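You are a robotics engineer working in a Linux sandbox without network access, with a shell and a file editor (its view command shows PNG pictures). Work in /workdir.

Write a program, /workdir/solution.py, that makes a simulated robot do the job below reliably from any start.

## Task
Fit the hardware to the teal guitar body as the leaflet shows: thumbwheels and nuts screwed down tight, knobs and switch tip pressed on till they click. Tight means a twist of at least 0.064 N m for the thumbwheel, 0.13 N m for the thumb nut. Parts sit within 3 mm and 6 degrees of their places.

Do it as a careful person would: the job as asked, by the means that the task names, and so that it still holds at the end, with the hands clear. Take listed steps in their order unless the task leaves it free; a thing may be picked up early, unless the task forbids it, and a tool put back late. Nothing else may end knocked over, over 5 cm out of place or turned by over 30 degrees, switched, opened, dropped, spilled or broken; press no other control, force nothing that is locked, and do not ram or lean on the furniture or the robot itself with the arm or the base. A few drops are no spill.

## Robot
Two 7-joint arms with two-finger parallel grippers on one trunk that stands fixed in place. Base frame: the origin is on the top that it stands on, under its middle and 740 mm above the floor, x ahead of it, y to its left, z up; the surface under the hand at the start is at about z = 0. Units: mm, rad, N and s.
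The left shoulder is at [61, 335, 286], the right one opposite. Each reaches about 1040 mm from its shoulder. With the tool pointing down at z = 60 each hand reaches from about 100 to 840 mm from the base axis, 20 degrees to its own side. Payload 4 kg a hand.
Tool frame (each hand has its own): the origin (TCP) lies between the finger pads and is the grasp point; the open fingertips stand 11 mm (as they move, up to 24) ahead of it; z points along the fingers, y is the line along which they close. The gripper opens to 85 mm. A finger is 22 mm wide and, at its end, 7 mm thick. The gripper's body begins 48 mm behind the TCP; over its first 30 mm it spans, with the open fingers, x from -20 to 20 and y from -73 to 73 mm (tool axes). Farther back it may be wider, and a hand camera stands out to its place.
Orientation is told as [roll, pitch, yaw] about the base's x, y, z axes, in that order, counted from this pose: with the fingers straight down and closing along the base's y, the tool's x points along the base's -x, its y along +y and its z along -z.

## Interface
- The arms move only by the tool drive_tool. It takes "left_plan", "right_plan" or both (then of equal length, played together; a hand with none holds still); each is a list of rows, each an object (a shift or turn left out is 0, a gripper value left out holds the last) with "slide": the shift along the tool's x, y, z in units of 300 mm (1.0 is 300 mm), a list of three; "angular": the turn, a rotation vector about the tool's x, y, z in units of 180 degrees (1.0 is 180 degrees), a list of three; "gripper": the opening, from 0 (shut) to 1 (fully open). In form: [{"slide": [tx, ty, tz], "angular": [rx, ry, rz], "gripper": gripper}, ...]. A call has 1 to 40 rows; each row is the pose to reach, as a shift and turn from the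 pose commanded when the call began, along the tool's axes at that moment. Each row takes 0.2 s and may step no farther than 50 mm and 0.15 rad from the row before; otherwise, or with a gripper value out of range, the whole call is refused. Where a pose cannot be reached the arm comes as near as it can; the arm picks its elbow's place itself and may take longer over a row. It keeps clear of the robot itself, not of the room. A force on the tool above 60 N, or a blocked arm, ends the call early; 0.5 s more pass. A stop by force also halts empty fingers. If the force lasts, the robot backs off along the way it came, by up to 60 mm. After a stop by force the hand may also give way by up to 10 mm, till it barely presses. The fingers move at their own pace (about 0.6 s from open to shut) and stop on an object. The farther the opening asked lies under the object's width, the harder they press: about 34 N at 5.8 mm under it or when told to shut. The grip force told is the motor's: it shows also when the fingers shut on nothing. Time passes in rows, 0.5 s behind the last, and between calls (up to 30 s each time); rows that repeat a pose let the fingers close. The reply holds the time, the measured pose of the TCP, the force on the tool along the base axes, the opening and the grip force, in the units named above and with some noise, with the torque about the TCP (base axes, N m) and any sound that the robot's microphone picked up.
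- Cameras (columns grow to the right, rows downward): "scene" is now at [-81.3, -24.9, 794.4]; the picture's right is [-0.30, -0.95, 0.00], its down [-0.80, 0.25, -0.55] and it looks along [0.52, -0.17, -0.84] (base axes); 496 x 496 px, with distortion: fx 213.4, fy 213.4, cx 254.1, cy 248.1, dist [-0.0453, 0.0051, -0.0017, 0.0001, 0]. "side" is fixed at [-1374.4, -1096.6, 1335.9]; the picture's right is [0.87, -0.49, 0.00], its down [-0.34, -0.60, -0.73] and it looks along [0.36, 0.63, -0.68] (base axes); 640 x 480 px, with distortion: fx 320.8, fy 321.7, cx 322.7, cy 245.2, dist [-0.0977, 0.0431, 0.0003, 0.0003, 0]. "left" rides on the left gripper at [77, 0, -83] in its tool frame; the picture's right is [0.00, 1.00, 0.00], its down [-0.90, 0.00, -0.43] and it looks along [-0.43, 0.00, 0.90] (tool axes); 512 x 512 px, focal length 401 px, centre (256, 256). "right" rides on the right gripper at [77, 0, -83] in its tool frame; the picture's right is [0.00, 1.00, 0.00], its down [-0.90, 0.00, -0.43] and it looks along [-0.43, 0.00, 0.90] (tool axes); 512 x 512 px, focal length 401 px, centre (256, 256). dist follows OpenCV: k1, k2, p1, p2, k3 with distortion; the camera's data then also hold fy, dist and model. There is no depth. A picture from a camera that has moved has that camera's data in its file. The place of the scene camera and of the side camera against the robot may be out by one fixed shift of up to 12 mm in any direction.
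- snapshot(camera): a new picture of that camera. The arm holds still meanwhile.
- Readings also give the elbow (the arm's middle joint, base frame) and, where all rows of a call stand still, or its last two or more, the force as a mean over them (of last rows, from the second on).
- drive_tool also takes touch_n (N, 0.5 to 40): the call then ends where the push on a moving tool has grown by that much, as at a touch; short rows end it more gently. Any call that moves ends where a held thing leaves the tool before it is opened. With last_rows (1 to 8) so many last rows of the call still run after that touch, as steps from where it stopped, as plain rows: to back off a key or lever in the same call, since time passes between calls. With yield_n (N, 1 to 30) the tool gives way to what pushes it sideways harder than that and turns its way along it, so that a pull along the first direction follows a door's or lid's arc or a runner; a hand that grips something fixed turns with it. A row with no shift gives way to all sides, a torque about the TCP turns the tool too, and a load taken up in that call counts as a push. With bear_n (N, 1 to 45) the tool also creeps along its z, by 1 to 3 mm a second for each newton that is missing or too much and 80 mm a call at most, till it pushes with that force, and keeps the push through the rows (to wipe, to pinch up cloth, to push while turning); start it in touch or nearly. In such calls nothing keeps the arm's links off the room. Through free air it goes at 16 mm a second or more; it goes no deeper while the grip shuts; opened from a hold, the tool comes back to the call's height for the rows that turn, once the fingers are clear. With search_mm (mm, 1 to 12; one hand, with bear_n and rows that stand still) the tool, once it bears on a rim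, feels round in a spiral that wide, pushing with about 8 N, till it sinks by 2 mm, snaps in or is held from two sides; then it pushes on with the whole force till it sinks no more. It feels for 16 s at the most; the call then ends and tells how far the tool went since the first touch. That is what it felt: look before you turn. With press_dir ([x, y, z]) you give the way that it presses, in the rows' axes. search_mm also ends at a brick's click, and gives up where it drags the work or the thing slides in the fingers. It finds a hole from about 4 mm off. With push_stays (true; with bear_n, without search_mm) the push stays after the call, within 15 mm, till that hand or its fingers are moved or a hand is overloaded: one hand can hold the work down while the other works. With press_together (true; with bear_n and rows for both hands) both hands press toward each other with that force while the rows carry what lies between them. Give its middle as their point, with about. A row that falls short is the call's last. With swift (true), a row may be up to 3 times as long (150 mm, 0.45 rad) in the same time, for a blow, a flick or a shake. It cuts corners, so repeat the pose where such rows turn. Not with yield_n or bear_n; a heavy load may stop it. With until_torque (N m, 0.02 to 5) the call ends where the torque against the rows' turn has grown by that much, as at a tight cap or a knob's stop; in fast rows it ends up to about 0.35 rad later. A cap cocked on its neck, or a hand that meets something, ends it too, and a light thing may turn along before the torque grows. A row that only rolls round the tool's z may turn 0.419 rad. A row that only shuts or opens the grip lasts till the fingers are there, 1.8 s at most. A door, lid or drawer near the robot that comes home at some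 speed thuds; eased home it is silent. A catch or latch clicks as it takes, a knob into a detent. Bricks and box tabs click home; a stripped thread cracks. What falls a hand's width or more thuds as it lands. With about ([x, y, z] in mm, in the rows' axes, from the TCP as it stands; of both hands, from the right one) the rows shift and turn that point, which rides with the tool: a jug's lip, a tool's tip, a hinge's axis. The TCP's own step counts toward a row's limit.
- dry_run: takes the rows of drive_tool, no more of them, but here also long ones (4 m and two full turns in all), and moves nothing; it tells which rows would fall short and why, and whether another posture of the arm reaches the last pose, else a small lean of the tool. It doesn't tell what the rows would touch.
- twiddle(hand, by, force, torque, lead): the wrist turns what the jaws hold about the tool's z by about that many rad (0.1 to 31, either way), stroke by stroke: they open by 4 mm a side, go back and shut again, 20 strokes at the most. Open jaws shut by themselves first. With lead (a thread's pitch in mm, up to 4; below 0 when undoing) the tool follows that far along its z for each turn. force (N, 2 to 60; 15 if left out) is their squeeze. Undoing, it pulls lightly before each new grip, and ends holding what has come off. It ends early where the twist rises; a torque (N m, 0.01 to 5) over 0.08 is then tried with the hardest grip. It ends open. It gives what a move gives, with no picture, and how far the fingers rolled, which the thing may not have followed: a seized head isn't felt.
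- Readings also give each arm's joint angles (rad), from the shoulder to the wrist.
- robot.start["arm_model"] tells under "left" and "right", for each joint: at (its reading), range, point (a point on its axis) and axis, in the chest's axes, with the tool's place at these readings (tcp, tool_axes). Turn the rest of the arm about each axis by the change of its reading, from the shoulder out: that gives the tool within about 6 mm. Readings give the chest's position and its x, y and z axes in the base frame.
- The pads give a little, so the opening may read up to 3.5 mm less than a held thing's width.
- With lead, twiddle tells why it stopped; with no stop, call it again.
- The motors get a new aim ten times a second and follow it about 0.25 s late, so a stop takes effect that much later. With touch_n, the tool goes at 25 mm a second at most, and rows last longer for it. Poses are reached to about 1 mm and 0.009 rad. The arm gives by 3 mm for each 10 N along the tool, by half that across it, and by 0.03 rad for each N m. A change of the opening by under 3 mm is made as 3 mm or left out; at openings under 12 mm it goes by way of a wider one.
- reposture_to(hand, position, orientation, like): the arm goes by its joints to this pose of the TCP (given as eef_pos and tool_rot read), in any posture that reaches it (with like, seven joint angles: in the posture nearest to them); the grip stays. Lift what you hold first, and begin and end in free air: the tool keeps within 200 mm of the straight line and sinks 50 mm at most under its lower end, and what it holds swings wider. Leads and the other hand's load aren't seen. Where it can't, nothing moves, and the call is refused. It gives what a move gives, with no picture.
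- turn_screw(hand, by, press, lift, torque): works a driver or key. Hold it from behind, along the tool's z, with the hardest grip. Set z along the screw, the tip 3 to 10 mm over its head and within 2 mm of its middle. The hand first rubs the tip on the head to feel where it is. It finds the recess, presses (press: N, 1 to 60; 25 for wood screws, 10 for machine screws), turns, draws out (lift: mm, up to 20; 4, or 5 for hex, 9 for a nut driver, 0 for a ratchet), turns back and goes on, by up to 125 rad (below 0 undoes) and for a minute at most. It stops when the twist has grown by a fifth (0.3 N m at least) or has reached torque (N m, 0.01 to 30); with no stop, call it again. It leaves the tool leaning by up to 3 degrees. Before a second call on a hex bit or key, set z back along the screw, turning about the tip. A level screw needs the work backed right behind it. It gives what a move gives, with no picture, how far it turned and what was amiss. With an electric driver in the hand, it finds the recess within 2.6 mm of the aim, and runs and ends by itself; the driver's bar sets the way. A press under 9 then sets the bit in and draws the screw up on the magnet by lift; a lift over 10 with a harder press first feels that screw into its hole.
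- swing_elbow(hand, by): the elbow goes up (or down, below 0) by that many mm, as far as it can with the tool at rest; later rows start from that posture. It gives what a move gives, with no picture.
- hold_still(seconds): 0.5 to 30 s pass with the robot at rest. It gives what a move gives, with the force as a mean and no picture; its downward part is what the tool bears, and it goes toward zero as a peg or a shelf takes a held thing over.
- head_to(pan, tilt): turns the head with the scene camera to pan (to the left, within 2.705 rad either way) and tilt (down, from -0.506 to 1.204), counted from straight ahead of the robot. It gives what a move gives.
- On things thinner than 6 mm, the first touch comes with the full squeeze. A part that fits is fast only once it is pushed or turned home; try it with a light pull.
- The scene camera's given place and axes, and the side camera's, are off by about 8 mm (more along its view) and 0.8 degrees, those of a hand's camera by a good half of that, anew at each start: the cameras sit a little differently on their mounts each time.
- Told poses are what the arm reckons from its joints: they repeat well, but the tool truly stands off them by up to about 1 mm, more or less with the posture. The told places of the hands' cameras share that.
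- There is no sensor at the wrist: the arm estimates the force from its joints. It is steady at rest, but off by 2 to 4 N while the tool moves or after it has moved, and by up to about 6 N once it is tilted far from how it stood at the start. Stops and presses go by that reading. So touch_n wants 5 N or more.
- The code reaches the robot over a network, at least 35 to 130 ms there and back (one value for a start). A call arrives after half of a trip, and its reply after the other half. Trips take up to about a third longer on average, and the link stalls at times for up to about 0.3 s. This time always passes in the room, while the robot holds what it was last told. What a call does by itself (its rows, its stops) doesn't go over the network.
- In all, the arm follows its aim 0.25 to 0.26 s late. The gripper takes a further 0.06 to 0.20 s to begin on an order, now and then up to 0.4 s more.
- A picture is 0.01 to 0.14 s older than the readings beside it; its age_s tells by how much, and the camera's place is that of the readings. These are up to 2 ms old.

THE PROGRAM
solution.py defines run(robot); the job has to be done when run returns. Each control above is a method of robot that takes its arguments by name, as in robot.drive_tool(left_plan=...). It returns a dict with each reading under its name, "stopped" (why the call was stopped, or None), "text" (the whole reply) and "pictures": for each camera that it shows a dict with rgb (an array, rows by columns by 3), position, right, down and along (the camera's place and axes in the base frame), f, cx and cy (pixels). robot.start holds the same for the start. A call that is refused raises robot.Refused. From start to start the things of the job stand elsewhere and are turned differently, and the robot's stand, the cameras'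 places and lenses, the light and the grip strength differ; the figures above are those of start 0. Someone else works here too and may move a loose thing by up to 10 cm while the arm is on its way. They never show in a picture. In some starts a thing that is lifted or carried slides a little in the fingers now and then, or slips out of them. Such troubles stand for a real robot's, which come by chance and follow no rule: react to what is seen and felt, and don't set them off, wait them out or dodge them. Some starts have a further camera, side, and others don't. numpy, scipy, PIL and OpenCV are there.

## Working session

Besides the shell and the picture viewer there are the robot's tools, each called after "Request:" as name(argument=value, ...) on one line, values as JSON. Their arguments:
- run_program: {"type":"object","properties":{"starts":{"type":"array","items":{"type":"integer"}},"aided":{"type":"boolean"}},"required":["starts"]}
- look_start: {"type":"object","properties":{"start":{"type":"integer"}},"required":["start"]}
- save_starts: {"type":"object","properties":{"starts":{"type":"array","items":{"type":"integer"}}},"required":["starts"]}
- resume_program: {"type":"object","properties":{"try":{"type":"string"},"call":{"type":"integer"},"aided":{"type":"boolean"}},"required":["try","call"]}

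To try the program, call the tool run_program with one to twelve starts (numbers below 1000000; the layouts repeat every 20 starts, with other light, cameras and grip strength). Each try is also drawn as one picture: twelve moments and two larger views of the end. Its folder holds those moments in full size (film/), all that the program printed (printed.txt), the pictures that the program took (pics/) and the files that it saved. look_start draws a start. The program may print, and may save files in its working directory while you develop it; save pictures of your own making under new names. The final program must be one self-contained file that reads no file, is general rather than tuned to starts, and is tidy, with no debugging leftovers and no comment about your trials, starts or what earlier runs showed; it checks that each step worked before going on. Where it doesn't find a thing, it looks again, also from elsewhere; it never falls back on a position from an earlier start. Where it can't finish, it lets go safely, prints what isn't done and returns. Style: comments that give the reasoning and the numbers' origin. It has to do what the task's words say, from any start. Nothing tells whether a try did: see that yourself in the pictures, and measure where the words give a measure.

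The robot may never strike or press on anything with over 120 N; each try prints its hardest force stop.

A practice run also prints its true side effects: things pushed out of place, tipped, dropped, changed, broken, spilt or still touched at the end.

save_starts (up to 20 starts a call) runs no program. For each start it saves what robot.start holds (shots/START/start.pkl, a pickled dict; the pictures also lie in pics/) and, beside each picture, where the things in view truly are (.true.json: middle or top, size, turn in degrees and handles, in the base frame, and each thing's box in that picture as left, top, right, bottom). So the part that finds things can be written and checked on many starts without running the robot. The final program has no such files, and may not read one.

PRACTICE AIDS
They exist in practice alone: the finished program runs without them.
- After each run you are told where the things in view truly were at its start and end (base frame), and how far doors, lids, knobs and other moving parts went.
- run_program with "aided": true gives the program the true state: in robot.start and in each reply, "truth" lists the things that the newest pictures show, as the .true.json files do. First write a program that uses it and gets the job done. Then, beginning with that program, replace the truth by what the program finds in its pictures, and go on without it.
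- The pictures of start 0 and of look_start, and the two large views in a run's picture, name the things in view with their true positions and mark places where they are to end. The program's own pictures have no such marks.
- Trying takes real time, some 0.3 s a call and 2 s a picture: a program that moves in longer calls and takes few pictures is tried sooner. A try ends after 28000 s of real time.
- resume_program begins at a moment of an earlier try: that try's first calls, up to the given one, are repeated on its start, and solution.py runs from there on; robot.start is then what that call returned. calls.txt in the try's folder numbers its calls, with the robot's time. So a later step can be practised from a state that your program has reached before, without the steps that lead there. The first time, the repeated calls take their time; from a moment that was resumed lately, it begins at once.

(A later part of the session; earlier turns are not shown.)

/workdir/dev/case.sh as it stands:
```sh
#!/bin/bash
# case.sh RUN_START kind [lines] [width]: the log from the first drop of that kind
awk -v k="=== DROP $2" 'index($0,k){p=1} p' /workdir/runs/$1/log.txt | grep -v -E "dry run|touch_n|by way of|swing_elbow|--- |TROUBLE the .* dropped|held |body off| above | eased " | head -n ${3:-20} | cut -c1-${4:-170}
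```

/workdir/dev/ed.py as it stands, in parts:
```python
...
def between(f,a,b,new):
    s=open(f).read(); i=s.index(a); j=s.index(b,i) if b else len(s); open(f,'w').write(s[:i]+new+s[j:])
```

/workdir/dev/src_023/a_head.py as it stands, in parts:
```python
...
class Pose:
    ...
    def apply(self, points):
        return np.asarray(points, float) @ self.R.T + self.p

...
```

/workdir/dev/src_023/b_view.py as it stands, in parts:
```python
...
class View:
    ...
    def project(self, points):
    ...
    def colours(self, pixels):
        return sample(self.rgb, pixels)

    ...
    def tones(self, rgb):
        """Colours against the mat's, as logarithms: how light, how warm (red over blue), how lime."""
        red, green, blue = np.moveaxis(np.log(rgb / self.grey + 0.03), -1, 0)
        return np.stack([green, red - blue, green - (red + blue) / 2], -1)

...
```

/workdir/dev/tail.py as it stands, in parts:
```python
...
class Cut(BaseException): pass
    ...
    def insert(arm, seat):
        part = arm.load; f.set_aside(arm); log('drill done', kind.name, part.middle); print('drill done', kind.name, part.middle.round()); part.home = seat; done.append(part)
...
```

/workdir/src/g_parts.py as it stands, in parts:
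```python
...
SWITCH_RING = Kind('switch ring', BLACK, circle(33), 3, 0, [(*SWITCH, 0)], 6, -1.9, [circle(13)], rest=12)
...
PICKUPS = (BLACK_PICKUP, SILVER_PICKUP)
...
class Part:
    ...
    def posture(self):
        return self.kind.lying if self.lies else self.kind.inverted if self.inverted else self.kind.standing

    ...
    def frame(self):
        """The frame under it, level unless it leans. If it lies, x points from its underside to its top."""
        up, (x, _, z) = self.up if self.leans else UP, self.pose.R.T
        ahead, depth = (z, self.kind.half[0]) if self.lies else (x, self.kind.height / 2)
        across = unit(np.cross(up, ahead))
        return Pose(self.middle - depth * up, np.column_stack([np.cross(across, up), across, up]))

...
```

View /workdir/dev/v/m.png

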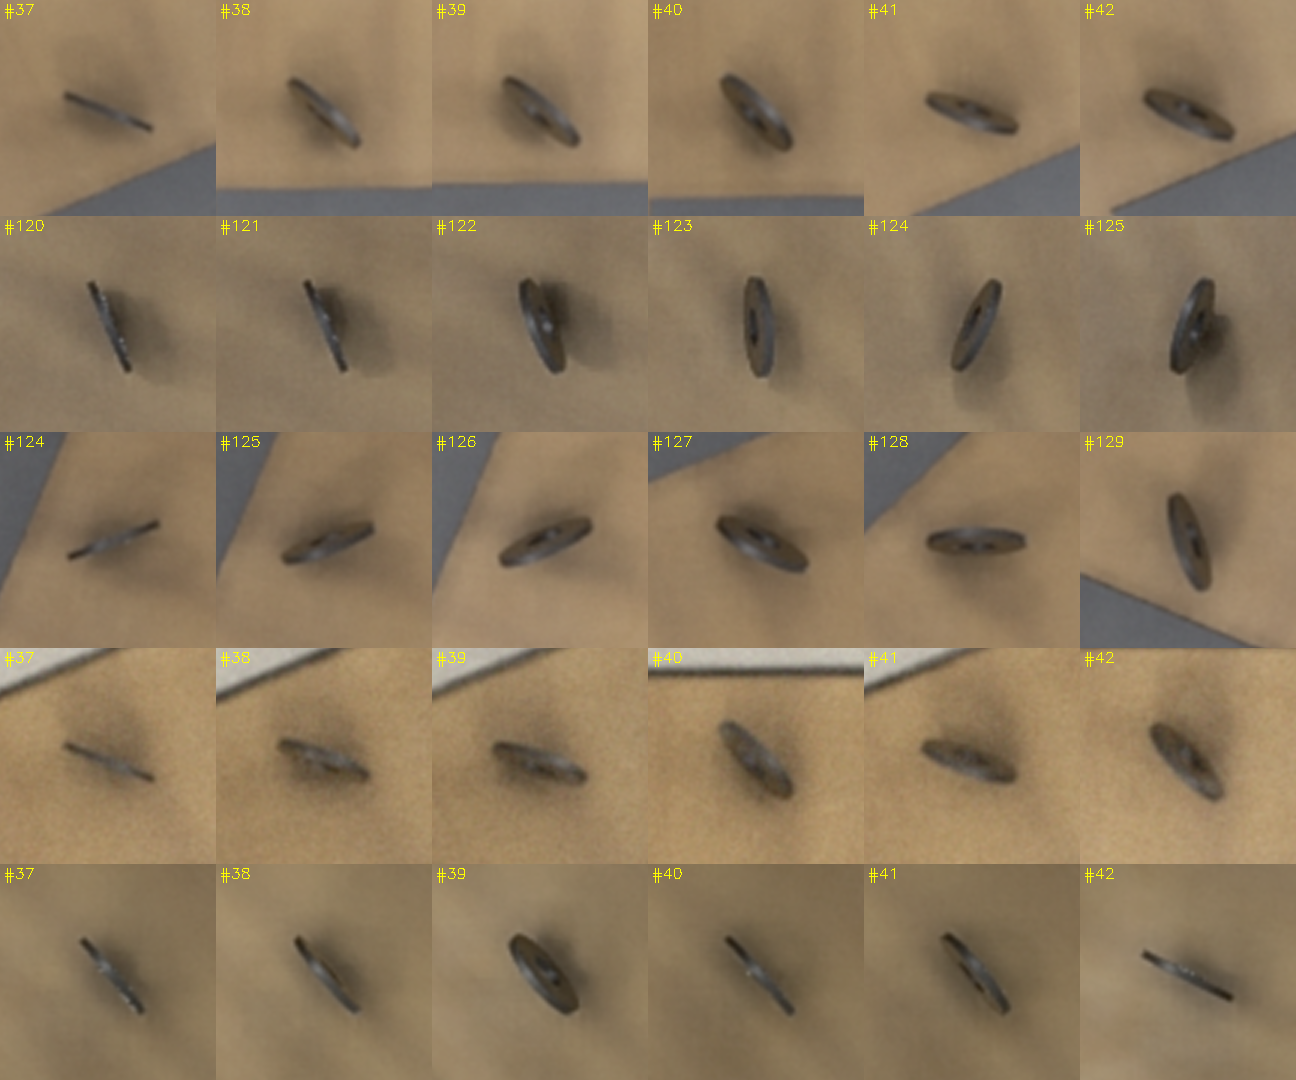

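```bash
cd /workdir; python - <<'EOF'
import sys; sys.path.insert(0,'dev')
from ed import *
between('src/h_find.py','''    if posture is SWITCH_RING.lying:''','''    if kind in PICKUPS and posture is kind.standing:''','''    if posture is SWITCH_RING.lying:
        # Its upright faces mirror the ground: of the same hue, and darker by 0.35 to 1.
        darker, hue, _ = view.tones(np.median(view.colours(view.project(frame.apply(posture.around))), 0)) - tones
        fit = np.clip(darker / 0.2 - 0.75, 0, 1) * (abs(hue) < 0.32)
''')
EOF
f() { awk -v a=$2 -v b=$3 '{n=substr($2,2)+0} n>=a&&n<=b' runs/024_start$1/log.txt | grep -v -E "dry run|touch_n|by way of|swing_elbow|--- |truth.*(pickup'|switch ring)" | cut -c1-${4:-190}; }; grep -n "DROP" runs/024_start212/log.txt | cut -c1-100; f 212 74 104; dev/case.sh 024_start206 "switch tip" 34 170
```

```text
32:   308 #35 === DROP bridge pickup row 13 at [ 291.84 -409.16  112.07] now [ 294.9 -360.2  112. ]
59:   413 #45 === DROP neck pickup row 9 at [ 270.99 -491.71  138.42] now [ 268.6 -371.4  139.2]
72:   462 #49 === DROP neck pickup row 1 at [ 271.6  -501.1   106.91] now [ 270.6 -490.7  138.2]
98:   575 #59 === DROP pickup ring row 18 at [ 455.45 -342.5   310.  ] now [ 452.  -274.1  308.3]
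215:  1622 #182 === DROP pickguard row 12 at [361.95  -3.1  127.99] now [275.7 -63.3 126.9]
266:  1962 #209 === DROP switch ring on its rim at [ 300.12 -665.19   18.64]
294:  2223 #235 === DROP switch ring row 6 at [ 327.19 -535.76  106.15] now [ 334.6 -404.8  104.6]
308:  2275 #239 === DROP switch ring row 4 at [ 331.55 -488.94  105.77] now [ 335.7 -372.1  105.3]
   701 #74 loose pickup ring at [ 442.01 -362.71    5.18] off [ 1.97 -0.51 -0.82] -0.0 match 0.41 paint 1.0
   715 #76 seek pickup ring [(0.7, 440.0, -363.0, 5.0, 0), (0.52, 440.0, -362.0, 11.0, 6), (0.28, 461.0, -304.0, 25.0, 90)]
   715 #76 found pickup ring [ 440.39 -362.94    6.  ] 0.24   0.7
   719 #76    truth {'name': 'pickup ring', 'centre': [300.0, -238.0, 50.0], 'yaw': 90.0, 'tilt': 0, 'foot_top_z': [46.0, 54.0]}
   719 #76    truth {'name': 'pickup ring', 'centre': [441.0, -363.0, 6.0], 'yaw': -166.0, 'tilt': 180, 'foot_top_z': [2.0, 10.0]}
   719 #76 TROUBLE no hand had room to take a pickup ring
   762 #83 loose pickup ring at [ 442.36 -362.41    5.1 ] off [ 1.97  0.52 -0.9 ] -0.0 match 0.41 paint 1.0
   762 #83 TROUBLE no hand had room to take a pickup ring
   815 #90 loose pickup ring at [ 442.34 -362.64    5.28] off [-0.03 -0.23  0.18] 0.0 match 0.34 paint 0.0
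   825 #92 seek pickup ring [(0.61, 439.0, -364.0, 16.0, 0), (0.41, 436.0, -382.0, 48.0, 0), (0.3, 463.0, -302.0, 25.0, 90)]
   825 #92 found pickup ring [ 439.34 -364.35   16.39] 0.24   0.61
   829 #92    truth {'name': 'pickup ring', 'centre': [300.0, -238.0, 50.0], 'yaw': 90.0, 'tilt': 0, 'foot_top_z': [46.0, 54.0]}
   829 #92    truth {'name': 'pickup ring', 'centre': [441.0, -363.0, 6.0], 'yaw': -166.0, 'tilt': 180, 'foot_top_z': [2.0, 10.0]}
   829 #92 TROUBLE no hand had room to take a pickup ring
   832 #92 move pickup ring right cost 5.76 w 10.2 lean -0.3 from [ 439.34 -364.35   16.39] to [ 264.   -569.38    2.  ]
   846 #94       wider [  9.03  -0.92 -12.38] [-0.96 -0.23 -1.18] [0.15 0.2 ] [0.27 0.34]
   846 #94 loose pickup ring at [ 441.24 -362.94    6.03] off [  1.91   1.36 -10.35] -0.01 match 0.31 paint 0.0
   860 #96 seek pickup ring [(0.0, 676.0, -339.0, 5.0, 0), (0.0, 300.0, -334.0, 49.0, 0)]
   885 #100 seek pickup ring [(0.67, 440.0, -362.0, 7.0, 7), (0.19, 150.0, -478.0, 25.0, 90), (0.16, 490.0, -511.0, 5.0, 0)]
   917 #104 seek pickup ring [(0.28, 37.0, -59.0, 5.0, 0), (0.26, 490.0, 11.0, 2.0, 0), (0.26, 138.0, -461.0, 25.0, 90)]
  1440 #182 === DROP switch tip row 3 at [144.6   23.3  121.08] now [197.3 -38.4 120.7]
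  1471 #184 seek switch tip [(0.82, 146.0, 21.0, 8.0, 0), (0.75, 146.0, 21.0, 6.0, 0), (0.42, 149.0, 22.0, 7.0, 90)]
  1471 #184 found switch tip [146.49  21.11   8.  ] 0.0   0.82
  1474 #184 move switch tip right cost 1.81 w 12.1 lean 0.0 from [146.49  21.11   8.  ] to [ 433.71 -240.61   55.66]
  1501 #186 loose switch tip at [145.74  21.67   7.39] off [-0.75  0.56 -0.61] 0.0 match 0.81 paint 1.0
  1501 #186       hole 16 [146. 145. 146. 146. 146. 144. 144. 143. 144. 143. 141. 142. 143. 144. 145. 147. 152.]
  1505 #186 down -0.49 [-0.14  0.03 -0.49] lift 0.6
  1509 #186 shut 12.0 of 12.1 moved [-0.04  0.03 -0.39] lift 0.0
  1516 #186 TROUBLE the switch tip has left the fingers
  1525 #186        drive_tool {} -> None | heard: thud, thud
  1532 #188 seek switch tip [(0.79, 499.0, -243.0, 8.0, 90), (0.7, 499.0, -243.0, 11.0, 90), (0.52, 498.0, -240.0, 9.0, 0)]
  1532 #188 found switch tip [ 498.85 -243.37    8.05] 2.02 lies  0.79
  1550 #190 loose switch tip at [ 498.76 -243.49    8.4 ] off [-0.26 -0.2   0.35] 0.1 match 0.75 paint 1.0
  1550 #190       hole 16 [39. 39. 41. 39. 38. 41. 45. 45. 46. 47. 45. 46. 48. 52. 55. 52. 51.]
  1605 #197 loose switch tip at [ 499.39 -245.29    7.73] off [ 1.42 -1.39 -0.32] 0.12 match 0.27 paint 1.0
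  1628 #199 seek switch tip [(0.81, 499.0, -243.0, 7.0, 90), (0.72, 499.0, -243.0, 12.0, 90), (0.58, 498.0, -240.0, 9.0, 0)]
  1628 #199 found switch tip [ 498.89 -243.21    8.05] 1.98 lies  0.81
  1632 #199    truth {'name': 'switch tip', 'centre': [498.0, -245.0, 8.0], 'yaw': 26.0, 'tilt': 87, 'foot_top_z': [0.0, 17.0]}
  1632 #199 TROUBLE no hand had room to take a switch tip
  1650 #201 loose switch tip at [ 498.93 -243.4     8.07] off [ 0.22 -0.1   0.02] -2.98 match 0.76 paint 1.0
  1650 #201       hole 16 [35. 34. 37. 37. 36. 37. 39. 41. 40. 36. 33. 33. 37. 40. 42. 43. 44.]
  1706 #208 loose switch tip at [ 500.45 -245.41    6.77] off [ 2.15 -1.69 -1.28] 0.1 match 0.25 paint 1.0
  1729 #210 seek switch tip [(0.0, 434.0, -240.0, 64.0, 0), (-0.1, 434.0, -238.0, 44.0, 0)]
  1750 #214 seek switch tip [(0.2, 538.0, -499.0, 7.0, 90), (0.1, 541.0, -500.0, 9.0, 90), (0.0, 434.0, -239.0, 63.0, 0)]
  1781 #218 seek switch tip [(0.2, 538.0, -499.0, 7.0, 90), (0.18, 182.0, 254.0, 7.0, 90), (0.08, 541.0, -500.0, 8.0, 90)]
  1806 #222 seek switch tip [(0.21, 538.0, -499.0, 7.0, 90), (0.09, 541.0, -500.0, 8.0, 90), (0.07, 183.0, 254.0, 8.0, 90)]
  1840 #226 seek switch tip [(0.16, 537.0, -499.0, 7.0, 90), (0.02, 183.0, 254.0, 9.0, 90), (0.0, 434.0, -239.0, 62.0, 0)]
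  1869 #230 seek switch tip [(0.13, 537.0, -498.0, 8.0, 90), (0.01, 184.0, 254.0, 9.0, 90), (0.0, 434.0, -239.0, 61.0, 0)]
  1876 #230 TROUBLE no switch tip is to be seen on the bench
  1900 #234 seek switch tip [(0.74, 499.0, -242.0, 9.0, 0), (0.71, 499.0, -243.0, 7.0, 90), (0.71, 499.0, -242.0, 10.0, 72)]
  1900 #234 found switch tip [ 498.51 -241.62   10.  ] -0.0   0.74
  1904 #234 move switch tip left cost 3.77 w 12.1 lean -0.15 from [ 498.51 -241.62   10.  ] to [ 168.   -120.55    0.  ]
  1935 #236       wider [ 2.73 -0.08  8.22] [ 1.2  32.32  0.33] [0.15 0.18] [0.29 0.3 ]
  1935 #236 loose switch tip at [ 504.42 -247.56   16.8 ] off [ 1.63 -5.8   8.04] 0.01 match 0.29 paint 0.0
```

```bash
cd /workdir; wc -c src/*; cat src/a_head.py src/b_view.py src/c_arm.py
```

```text
  2867 src/a_head.py
  5230 src/b_view.py
 18322 src/c_arm.py
  3149 src/d_room.py
  9133 src/e_edges.py
  4644 src/f_body.py
 13454 src/g_parts.py
 11811 src/h_find.py
  7779 src/i_grips.py
 32163 src/j_bench.py
 35084 src/k_work.py
143636 total
"""Fit the hardware to the teal guitar body in the leaflet's order.

Units are mm, rad and N; places are in the base frame unless a name says otherwise.
"""
import collections
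import contextlib
import copy
import functools
import itertools
import math
import operator
import re

import cv2
import numpy as np
from scipy import ndimage
from scipy.spatial.transform import Rotation

UP = np.array([0.0, 0.0, 1.0])


class Trouble(Exception):
    """A step did not work; the text says what was seen or felt."""


class OutOfReach(Trouble):
    """An arm cannot get to a pose; nothing has moved."""


# ---------------------------------------------------------------- geometry

def wrap(angle, period=2 * math.pi):
    return (angle + period / 2) % period - period / 2


def arccos(cosine):
    return math.acos(min(1.0, max(-1.0, cosine)))


def first(candidates):
    """The first that is not None or empty."""
    return next(filter(None, candidates), None)


def unit(vector):
    return vector / np.maximum(np.linalg.norm(vector, axis=-1, keepdims=True), 1e-9)


def turn(rotation_vector):
    return cv2.Rodrigues(np.array(rotation_vector, float))[0]


def turn_z(angle):
    c, s = math.cos(angle), math.sin(angle)
    return np.array([[c, -s, 0.0], [s, c, 0.0], [0.0, 0.0, 1.0]])


def turn_y(angle):
    c, s = math.cos(angle), math.sin(angle)
    return np.array([[c, 0.0, s], [0.0, 1.0, 0.0], [-s, 0.0, c]])


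class Pose:
    """A place p and three axes, the columns of R. a @ b is b seen from the frame that holds a."""

    def __init__(self, p=(0.0, 0.0, 0.0), R=np.eye(3)):
        self.p = np.array(p, float)
        self.R = R

    def __matmul__(self, other):
        return Pose(self.apply(other.p), self.R @ other.R)

    def apply(self, points):
        return np.asarray(points, float) @ self.R.T + self.p

    def local(self, points):
        return (np.asarray(points, float) - self.p) @ self.R

    def inverse(self):
        return Pose(-self.p @ self.R, self.R.T)

    def shifted(self, by):
        return Pose(self.p + by, self.R)

    def towards(self, other, shares):
        """The poses at these shares of the straight way to another."""
        swing = Rotation.from_matrix(self.R.T @ other.R).as_rotvec()
        return [Pose(self.p + share * (other.p - self.p), self.R @ turn(share * swing)) for share in shares]

    def gap(self, other):
        """Distance and angle to another pose."""
        return np.linalg.norm(other.p - self.p), arccos((np.trace(self.R.T @ other.R) - 1) / 2)

    @property
    def yaw(self):
        return math.atan2(self.R[1, 0], self.R[0, 0])


def upright(p, yaw=0.0):
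    return Pose(p, turn_z(yaw))


def tool_axes(heading, lean=0.0):
    """Fingers down and the camera towards heading; a lean above 0 lifts the camera's side."""
    return turn_z(heading) @ np.diag([1.0, -1.0, -1.0]) @ turn_y(lean)


# ---------------------------------------------------------------- pictures

CAMERA_TILT = math.atan2(0.43, 0.90)    # with this lean a hand camera looks straight down
HAND_CAMERA = Pose((77, 0, -83), turn_y(-CAMERA_TILT) @ turn_z(math.pi / 2))    # from the data sheet


class View:
    """One picture with its camera."""

    def __init__(self, picture):
        self.picture = np.array(picture['rgb'], np.uint8)
        u, _, vt = np.linalg.svd(np.array([picture['right'], picture['down'], picture['along']]).T)
        self.camera = self.told = Pose(picture['position'], u @ vt)
        self.focal = np.array([picture['f'], picture.get('fy', picture['f'])])
        self.centre = np.array([picture['cx'], picture['cy']])
        self.dist = picture.get('dist')
        self.usable = np.pad(np.ones(np.subtract(self.picture.shape[:2], 6), np.uint8), 3)
        self.grey = None        # the colour that the mat has in this camera's pictures
        self.tool = None        # the pose of the tool that carried the camera

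    @property
    def rgb(self):
        return self.picture.astype(np.float32)

    def remount(self, mount):
        """mount is the shift and the turn by which the camera stands off its told place."""
        self.camera = self.told @ Pose(mount[:3], turn(mount[3:]))
        return self

    def hide(self, corners, margin=0):
        """Leave out what a convex thing with these corners covers, and a margin of so many pixels."""
        silhouette = cv2.convexHull(self.project(corners).astype(np.int32))
        cv2.fillConvexPoly(self.usable, silhouette, 0)
        cv2.polylines(self.usable, [silhouette], True, 0, 1 + 2 * margin)

    def project(self, points):
        c = self.camera.local(points)
        xy = c[..., :2] / np.maximum(c[..., 2:], 1e-3)
        if self.dist is not None:
            k1, k2, p1, p2, k3 = self.dist
            x, y = np.moveaxis(np.clip(xy, -2, 2), -1, 0)
            r = x * x + y * y
            s = 1 + r * (k1 + r * (k2 + r * k3))
            xy = np.stack([x * s + 2 * p1 * x * y + p2 * (r + 2 * x * x),
                           y * s + 2 * p2 * x * y + p1 * (r + 2 * y * y)], -1)
        return np.clip(self.centre + self.focal * xy, -1e4, 1e4)

    def colours(self, pixels):
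        return sample(self.rgb, pixels)

    def shows(self, pixels):
        return sample(self.usable, pixels, cv2.INTER_NEAREST, cv2.BORDER_CONSTANT) > 0

    def tones(self, rgb):
        """Colours against the mat's, as logarithms: how light, how warm (red over blue), how lime."""
        red, green, blue = np.moveaxis(np.log(rgb / self.grey + 0.03), -1, 0)
        return np.stack([green, red - blue, green - (red + blue) / 2], -1)

    def footprint(self):
        """The piece of the table that it shows, up to 520 mm from the camera."""
        rays = np.array([(x, y, 1) for x in (-0.64, 0.64) for y in (-0.64, 0.6)]) @ self.camera.R.T
        corners = self.camera.p + rays * np.minimum(self.camera.p[2] / np.maximum(-rays[:, 2:], 1e-3), 520)
        return Grid(corners.min(0)[:2], corners.max(0)[:2], 1)

    @functools.lru_cache(maxsize=8)
    def directions(self):
        return directions(self.rgb, 1.3, 1.2)


def directions(picture, blur, grain):
    """The direction of the edge at each pixel, as cosine and sine of its doubled angle.

    Doubling makes dark-to-light and light-to-dark alike. The length is about 1 for any slope steeper
    than grain (levels a pixel), so that black on grey counts like white on grey."""
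    picture = cv2.GaussianBlur(picture, (0, 0), blur)
    dx, dy = cv2.Sobel(picture, -1, 1, 0, scale=1 / 8), cv2.Sobel(picture, -1, 0, 1, scale=1 / 8)
    xx, yy, xy = (cv2.transform(a * b, np.ones((1, 3))) for a, b in ((dx, dx), (dy, dy), (dx, dy)))
    return np.dstack([yy - xx, -2 * xy]) / (xx + yy + grain ** 2)[..., None]


def sample(image, pixels, how=cv2.INTER_LINEAR, border=cv2.BORDER_REPLICATE):
    """The image's values at pixels (..., 2). remap takes only 32767 a side, hence the folding."""
    flat = np.asarray(pixels, np.float32).reshape(-1, 2)
    folded = np.resize(flat, (len(flat) // 256 + 1, 256, 2))
    values = cv2.remap(image, folded, None, how, borderMode=border)
    return values.reshape((-1,) + image.shape[2:])[:len(flat)].reshape(pixels.shape[:-1] + image.shape[2:])


class Grid:
    """Square cells on a level plane; the first index runs along x."""

    def __init__(self, low, high, cell):
        self.low, self.cell = np.array(low, float), cell
        self.xy = np.stack(np.meshgrid(np.arange(low[0], high[0], cell),
                                       np.arange(low[1], high[1], cell), indexing='ij'), -1)
        self.shape = self.xy.shape[:2]

    def at(self, z):
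        return np.dstack([self.xy, np.full(self.shape, float(z))])

    def pixels(self, points):
        return ((np.asarray(points)[..., :2] - self.low) / self.cell)[..., ::-1]

    def lookup(self, values, points):
        return sample(values, self.pixels(points), cv2.INTER_NEAREST)

    def fill(self, *polygons):
        mask = np.zeros(self.shape, np.uint8)
        for polygon in polygons:
            cv2.fillPoly(mask, [np.round(self.pixels(polygon) * 16).astype(np.int32)], 1, shift=4)
        return mask


# ---------------------------------------------------------------- arms

UPPER_ARM, FOREARM, WRIST_TO_TCP = 421.0, 314.0, 309.0    # from robot.start["arm_model"]
SHOULDERS = {'left': np.array([60.0, 330.0, 286.0]), 'right': np.array([60.0, -330.0, 286.0])}
ROW_MM, ROW_RAD = 45.0, 0.135   # a tenth under the limits of one row
FULL_OPEN = 85.0
PAD_HALF = 11.0                 # half a finger's width


def tip_reach(opening):
    """How far the fingertips stand ahead of the TCP: 11 mm when open, on 57 mm parallel links."""
    return math.sqrt(57.0 ** 2 - (opening / 2 - 5.9) ** 2) - 32.8


def hand_balls(width, spare=0.0):
    """The hand as balls (x, y, z, radius) in the tool frame, for all openings from width to width + spare.

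    The fingers' balls are points on their edges."""
    tip, opening = tip_reach(width), min(width + spare, FULL_OPEN)
    inner, balls = opening / 2, []
    for side in (-1, 1):
        # A pad is 7 to 8 mm thick; 6.5 mm up its backing makes that 13 mm.
        balls += [(x, side * y, z, 1.0) for x in (-PAD_HALF, 0, PAD_HALF)
                  for y, z in ((width / 2, tip), (inner + 8, tip), (inner + 13, tip - 6.5), (inner + 14, tip - 22))]
        balls += [(0, side * (inner + 10), tip - 42, 18.0), (0, side * (38 + opening / 6), -52, 23.0)]
    balls += [(0, 0, -70, 30.0), (-34, 0, -103, 30.0), (60, 0, -105, 26.0), (85, 0, -97, 24.0), (52, 0, -160, 34.0)]
    balls += [(0, 0, -z, 47.0) for z in (112, 150, 190, 230, 270, 309)]
    return np.array(balls)


def hand_corners(opening):
    """Convex pieces, in the tool frame, that cover what the hand's camera sees of the hand."""
    tip, inner = tip_reach(opening), opening / 2
    section = ((inner - 1, tip + 2), (inner + 11, tip + 2), (inner + 17, tip - 6), (inner - 1, tip - 60),
               (inner + 45, tip - 38), (inner + 70, tip - 60))
    fingers = [[(x, side * y, z) for x in (-14, 14) for y, z in section] for side in (-1, 1)]
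    return fingers + [[(x, y, -46) for x in (0, 22) for y in (-50, 50)]]


def radius_for(shoulder_angle, rise):
    """How far out the wrist is, at this rise over the shoulder, when the upper arm leans out by that angle."""
    drop = UPPER_ARM * math.cos(shoulder_angle) - rise
    return UPPER_ARM * math.sin(shoulder_angle) + math.sqrt(max(FOREARM ** 2 - drop ** 2, 0.0))


def straight(start, goal, step=10.0):
    """Poses along the straight way, both ends included."""
    distance, angle = start.gap(goal)
    return start.towards(goal, np.linspace(0, 1, 2 + int(max(distance / step, angle / 0.06))))


def paced(path):
    """Cut a finely sampled path into rows that keep within a row's limits and start and end gently."""
    gaps = [a.gap(b) for a, b in zip(path, path[1:])]
    run = np.cumsum([0.0] + [max(d / ROW_MM, a / ROW_RAD) + 1e-9 for d, a in gaps])
    if run[-1] < 0.1:
        return path[-1:]
    middles = np.arange(math.ceil(run[-1]) + 2) + 0.5
    steps = np.minimum(2, np.minimum(middles, middles[::-1]))
    places = np.interp(np.cumsum(steps) * run[-1] / steps.sum(), run, np.arange(len(path)))
    index = np.minimum(places.astype(int), len(path) - 2)
    return [path[i].towards(path[i + 1], [place - i])[0] for i, place in zip(index, places)]


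class Arm:
    """One arm with its gripper and camera. aim is the pose from which the next rows count."""

    def __init__(self, robot, name):
        self.robot, self.name = robot, name
        self.side = 1 if name == 'left' else -1
        self.shoulder = SHOULDERS[name]
        self.reply = robot.start
        self.aim = self.pose
        self.mount = np.zeros(6)    # see View.remount
        self.grey = None            # see View.tones
        self.heard_click = False
        self.parked = False
        self.load = None            # the part in the fingers
        self.held = None            # its pose in the tool's frame
        self.across = 0.0           # its width between the pads
        self.holding = 0.0          # the opening read when it was gripped

    # ---- readings

    def read(self, key):
        return np.array(self.reply[f'{self.name}_{key}'], float)

    @property
    def pose(self):
        axes = Rotation.from_euler('xyz', self.read('tool_rot')).as_matrix() @ np.diag([-1.0, 1.0, -1.0])
        return Pose(self.read('eef_pos'), axes)

    @property
    def width(self):
        return min(float(self.read('gripper_width')), FULL_OPEN)

    @property
    def lift(self):
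        """The upward force on the tool. It has an offset, so only its changes count."""
        return self.read('contact_force')[2]

    @property
    def lost_load(self):
        """The fingers are told to shut for as long as they hold, so they close on when a part slips out."""
        return self.load is not None and self.width < self.holding - 3

    def check_load(self):
        if self.lost_load:
            raise Trouble(f'the {self.load.kind.name} has left the fingers')

    def call(self, control, **arguments):
        """Use one of the robot's controls. Returns why it ended early, or None."""
        try:
            self.reply = getattr(self.robot, control)(**arguments)
        except self.robot.Refused as refusal:
            raise Trouble(f'{control} was refused: {refusal}') from None
        text = self.reply['text']
        self.heard_click |= bool(re.search(r'heard:.*(snap|click)', text))
        log_call(self, control, arguments)  # DEV
        return self.reply['stopped'] or ('a row was out of reach' if 'out of reach' in text else None)

    def look(self):
        self.settle()
        self.check_load()
        view = View(self.robot.snapshot(camera=self.name)['pictures'][self.name]).remount(self.mount)
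        view.tool, view.grey = self.pose, self.grey
        for corners in hand_corners(self.width):
            view.hide(view.tool.apply(corners))
        log_view(self, view)  # DEV
        return view

    def would_show(self, poses, points):
        """For each pose of the tool, the share of the points that its camera has in view past fingers and load."""
        view = View(self.robot.start['pictures'][self.name])
        view.camera = HAND_CAMERA
        load = [self.held.apply(corners) for corners in self.load.kind.blocks] if self.load else []
        for corners in hand_corners(self.width) + load:
            view.hide(corners)
        return [view.shows(view.project(pose.local(points))).mean() for pose in poses]

    # ---- moving

    def plan(self, rows, opening=None):
        plan, before = [], np.zeros(3)
        for pose in rows:
            step = self.aim.inverse() @ pose
            angular = Rotation.from_matrix(step.R).as_rotvec()
            # Past half a turn the vector has to grow on instead of flipping over.
            before = min(angular, angular - 2 * math.pi * unit(angular), key=lambda v: np.linalg.norm(v - before))
            row = {'slide': (step.p / 300).tolist(), 'angular': (before / math.pi).tolist()}
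            if opening is not None:
                row['gripper'] = min(opening / FULL_OPEN, 1.0)
            plan.append(row)
        return {f'{self.name}_plan': plan}

    def drive(self, rows, opening=None, **options):
        """Play the rows. Returns why they ended early, or None."""
        while rows:
            # Rows are given as turns from the call's first pose; beyond 2.8 rad a new call is begun.
            count = next((k for k, row in enumerate(rows[:40]) if k and self.aim.gap(row)[1] > 2.8), 40)
            batch, rows = rows[:count], rows[count:]
            stopped = self.call('drive_tool', **self.plan(batch, opening), **options)
            self.aim = batch[-1]
            if stopped or 'bear_n' in options:
                self.settle()
                return stopped
        return None

    def settle(self):
        """Wait till the arm has stopped swaying, and count on from where it stands.

        The arm stays up to 1 mm off what is commanded; counting from the reading takes that out."""
        for _ in range(6):
            before = self.pose
            self.call('hold_still', seconds=0.5)
            if before.gap(self.pose)[0] < 0.12:
                break
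        self.aim = self.pose

    def grip(self, opening):
        self.drive([self.aim], opening)

    def slide(self, goal):
        """A short, straight move through free air."""
        stopped = self.drive(paced(straight(self.aim, goal)))
        if stopped:
            raise Trouble(f'the {self.name} arm was stopped: {stopped}')

    def approach(self, goal, rises):
        """Come down over goal in stages, ending at the last of the rises.

        Each stop is off to the side by a steady part and by about 0.3 mm of chance. Going by the
        mean of all stops takes out the one without chasing the other."""
        for count, rise in enumerate(rises, 2):
            self.slide(goal.shifted(rise * UP))
            self.aim = self.aim.shifted((self.pose.p - self.aim.p) / count)

    def feel(self, *poses, step=1.5):
        """Go slowly through these poses or to the first touch. Returns how far above the last the tool ends."""
        rows = [row for start, goal in zip((self.aim, *poses), poses) for row in straight(start, goal, step)[1:]]
        # The force reading is off by up to 4 N on the move, so 7 N is the lightest sure touch.
        self.drive(rows, touch_n=7)
        return self.pose.p[2] - poses[-1].p[2]

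    def push(self, force, **options):
        """Bear straight down."""
        return self.drive([self.aim] * 5, bear_n=force, press_dir=(-self.aim.R[2]).tolist(), **options)

    def ease(self, unloaded):
        """Take the push off, or the hand would jump down on opening. The arm gives 0.3 mm a newton."""
        for _ in range(3):
            if self.lift - unloaded > 3:
                self.drive(straight(self.aim, self.aim.shifted(UP * 0.3 * (self.lift - unloaded - 1)), 3)[1:])
                self.settle()

    def can_follow(self, rows):
        """Ask the robot. dry_run takes only 40 rows, but long ones, so the rows are thinned out."""
        rows = rows[::-math.ceil(len(rows) / 40)][::-1]
        try:
            text = self.robot.dry_run(**self.plan(rows))['text']
        except self.robot.Refused:
            return False
        if 'every row is in reach' not in text: log('   dry run:', len(rows), re.sub(r'(, \d+)+(, \d+)', r' ..\2', text)[:170].replace('\n', ' / '))  # DEV
        if f' {len(rows)} (row' in text and 'no clear posture' in text:
            raise OutOfReach(f'the {self.name} arm does not reach {rows[-1].p.round()}')
        return 'every row is in reach' in text

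    def raise_elbow(self):
        """The arm picks its elbow's place itself. All planning here assumes that it stands up."""
        if abs(self.read('joint angles')[2]) > 0.9 and self.read('joint angles')[1] > 0:
            self.call('swing_elbow', hand=self.name, by=300)
            self.settle()
        _, shoulder, twist, *_ = self.read('joint angles')
        if (abs(twist) > 1.3 or shoulder < -0.1) and self.aim.p[2] > 250:
            # The shoulder has flipped over; the way back leads through the upright upper arm.
            _, azimuth, _, _, _, roll = self.polar(self.aim)
            goal = self.from_polar([radius_for(0, 330), azimuth, 307, 0, 0, np.clip(roll, -2, 2)])
            angles = Rotation.from_matrix(goal.R @ np.diag([-1.0, 1.0, -1.0])).as_euler('xyz')
            with contextlib.suppress(Trouble):
                self.call('reposture_to', hand=self.name, position=goal.p.tolist(), orientation=angles.tolist(),
                          like=self.joints_for(goal))
                self.settle()

    # ---- a rough model of the arm, for choosing poses and ways

    def elbow_for(self, pose):
        """The wrist's middle, and the elbow's place when it stands straight above the line to it."""
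        wrist = pose.p - WRIST_TO_TCP * pose.R[:, 2]
        offset = wrist - self.shoulder
        distance, radius = math.hypot(*offset), max(math.hypot(*offset[:2]), 1e-6)
        cosine = (UPPER_ARM ** 2 + distance ** 2 - FOREARM ** 2) / (2 * UPPER_ARM * distance)
        rise = math.atan2(offset[2], radius) + arccos(cosine)
        return wrist, self.shoulder + UPPER_ARM * np.append(offset[:2] / radius * math.cos(rise), math.sin(rise))

    def joints_for(self, pose):
        """The joint angles for a pose with the elbow up."""
        wrist, elbow = self.elbow_for(pose)
        azimuth = math.atan2(wrist[1] - self.shoulder[1], wrist[0] - self.shoulder[0])
        out, across, _ = turn_z(azimuth).T
        upper, fore, (x, y, z) = (elbow - self.shoulder) / UPPER_ARM, unit(wrist - elbow), pose.R.T
        twist = math.atan2(z @ across, z @ (fore[2] * out - (fore @ out) * UP))
        return [-self.side * azimuth, math.atan2(upper @ out, upper[2]), 0.0, arccos(upper @ fore),
                self.side * twist, arccos(fore @ z), -self.side * math.atan2(fore @ y, fore @ x)]

    def strain(self, pose):
        """0 for a comfortable pose, more near joint limits and singular postures, infinite beyond."""
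        distance = math.hypot(*(pose.p - WRIST_TO_TCP * pose.R[:, 2] - self.shoulder))
        # The elbow's range allows 244 to 735 mm from shoulder to wrist.
        if not 252 < distance < 724:
            return math.inf
        swing, shoulder, _, _, twist, bend, roll = self.joints_for(pose)
        if abs(swing) > 2.4 or shoulder < 0.05 or abs(twist) > 2 or bend > 1.92 or abs(roll) > 2.65:
            return math.inf
        return (max(0.0, 290 - distance) / 60 + max(0.0, distance - 680) / 60 + 8 * max(0.0, 0.22 - shoulder)
                + 3 * max(0.0, 0.45 - bend) + 0.1 * abs(roll) + 1.5 * max(0.0, abs(roll) - 1.9))

    def polar(self, pose):
        """A pose as the arm sees it: the wrist's radius and azimuth about the shoulder, the TCP's
        height, and the tool's tilt (two values) and roll against the arm's upright plane."""
        offset = pose.p - WRIST_TO_TCP * pose.R[:, 2] - self.shoulder
        azimuth = math.atan2(offset[1], offset[0])
        axes = turn_z(-azimuth) @ pose.R
        across = math.hypot(axes[0, 2], axes[1, 2])
        tilt = np.array([axes[1, 2], -axes[0, 2], 0.0]) * math.atan2(across, -axes[2, 2]) / max(across, 1e-9)
        level = turn(-tilt) @ axes
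        roll = math.atan2(level[1, 0], level[0, 0])
        # Of roll's values a turn apart, the one that the last joint has.
        last_joint = -self.side * self.joints_for(pose)[6]
        return np.array([math.hypot(*offset[:2]), azimuth, pose.p[2], *tilt[:2], last_joint + wrap(roll - last_joint)])

    def from_polar(self, polar):
        radius, azimuth, z, tilt_x, tilt_y, roll = polar
        axes = turn_z(azimuth) @ turn([tilt_x, tilt_y, 0.0]) @ tool_axes(roll)
        p = self.shoulder + turn_z(azimuth)[:, 0] * radius + WRIST_TO_TCP * axes[:, 2]
        return Pose([p[0], p[1], z], axes)

    def raised(self, pose, height):
        """The pose lifted straight up towards this height, as far as the arm goes with ease."""
        while pose.p[2] < height - 0.1:
            higher = pose.shifted(UP * min(20, height - pose.p[2]))
            if self.strain(higher) > max(self.strain(pose) + 0.5, 1.5):
                break
            pose = higher
        return pose

    def crossings(self, leave, arrive, height):
        """Paths at this height from one pose to another: the straight one, and swings round the shoulder.

        A swing rolls the way that the last joint allows, not the shortest way, and keeps the upper arm
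        leaning out, since upright it is singular and may flip over. Its different radii give a choice
        of ways past the mast."""
        def aloft(polar, radius):
            rise = height + WRIST_TO_TCP * math.cos(math.hypot(*polar[3:5])) - self.shoulder[2]
            least = max(radius_for(0.22, rise), math.sqrt(max(265 ** 2 - rise ** 2, 0.0)))
            most = math.sqrt(max(722 ** 2 - rise ** 2, 0.0))
            return np.r_[min(max(radius, least), most), polar[1], height, polar[3:]]

        start, end = self.polar(leave), self.polar(arrive)
        if np.allclose(leave.p[:2], self.aim.p[:2]):
            last_joint = -self.side * self.read('joint angles')[6]
            start[5] = last_joint + wrap(start[5] - last_joint)
        across = straight(leave, arrive)
        worst = max(self.strain(leave), self.strain(arrive)) + 0.5
        if abs(end[5] - start[5]) + abs(end[1] - start[1]) < 3 and max(map(self.strain, across)) < worst:
            yield across
        fine = [15, 0.03, 15, 0.08, 0.08, 0.1]      # steps of about 15 mm in each of the polar values
        for radii in [(start[0], end[0])] + [(radius, radius) for radius in (end[0], start[0], 450, 350, 550)]:
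            corners = [aloft(start, start[0]), aloft(start, radii[0]), aloft(end, radii[1]), aloft(end, end[0])]
            swing = [self.from_polar(polar) for a, b in zip(corners, corners[1:])
                     for polar in np.linspace(a, b, 2 + int(np.abs((b - a) / fine).max()))]
            yield straight(leave, swing[0]) + swing + straight(swing[-1], arrive)

    def balls(self, poses, hand):
        """Hand, forearm and upper arm as balls in the base frame: their centres for each pose, and their radii."""
        wrists, elbows = np.moveaxis([self.elbow_for(pose) for pose in poses], 1, 0)
        links = [wrists + (elbows - wrists) * k / 4 for k in (1, 2, 3, 4)]
        links += [elbows + (self.shoulder - elbows) * k / 5 for k in (1, 2)]
        hands = np.array([pose.apply(hand[:, :3]) for pose in poses])
        return np.hstack([hands, np.stack(links, 1)]), np.r_[hand[:, 3], np.full(6, 60.0)]

    def hand(self):
        """The hand as it is now, with what it holds, as balls in the tool frame."""
        balls = hand_balls(self.width)
        if self.load is None:
            return balls
        points = self.held.apply(self.load.kind.corners)
        return np.vstack([balls, np.column_stack([points, np.ones(len(points))])])

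    def rods(self, pose, elbow):
        wrist = pose.p - WRIST_TO_TCP * pose.R[:, 2]
        return [Rod(self.shoulder, elbow, 60), Rod(elbow, wrist, 60), Rod(wrist, pose.p, 100)]

    def parking(self, azimuth=1.2):
        """A pose out to its own side and above everything."""
        return self.from_polar([470, self.side * azimuth, 330, 0, 0, 0])
```

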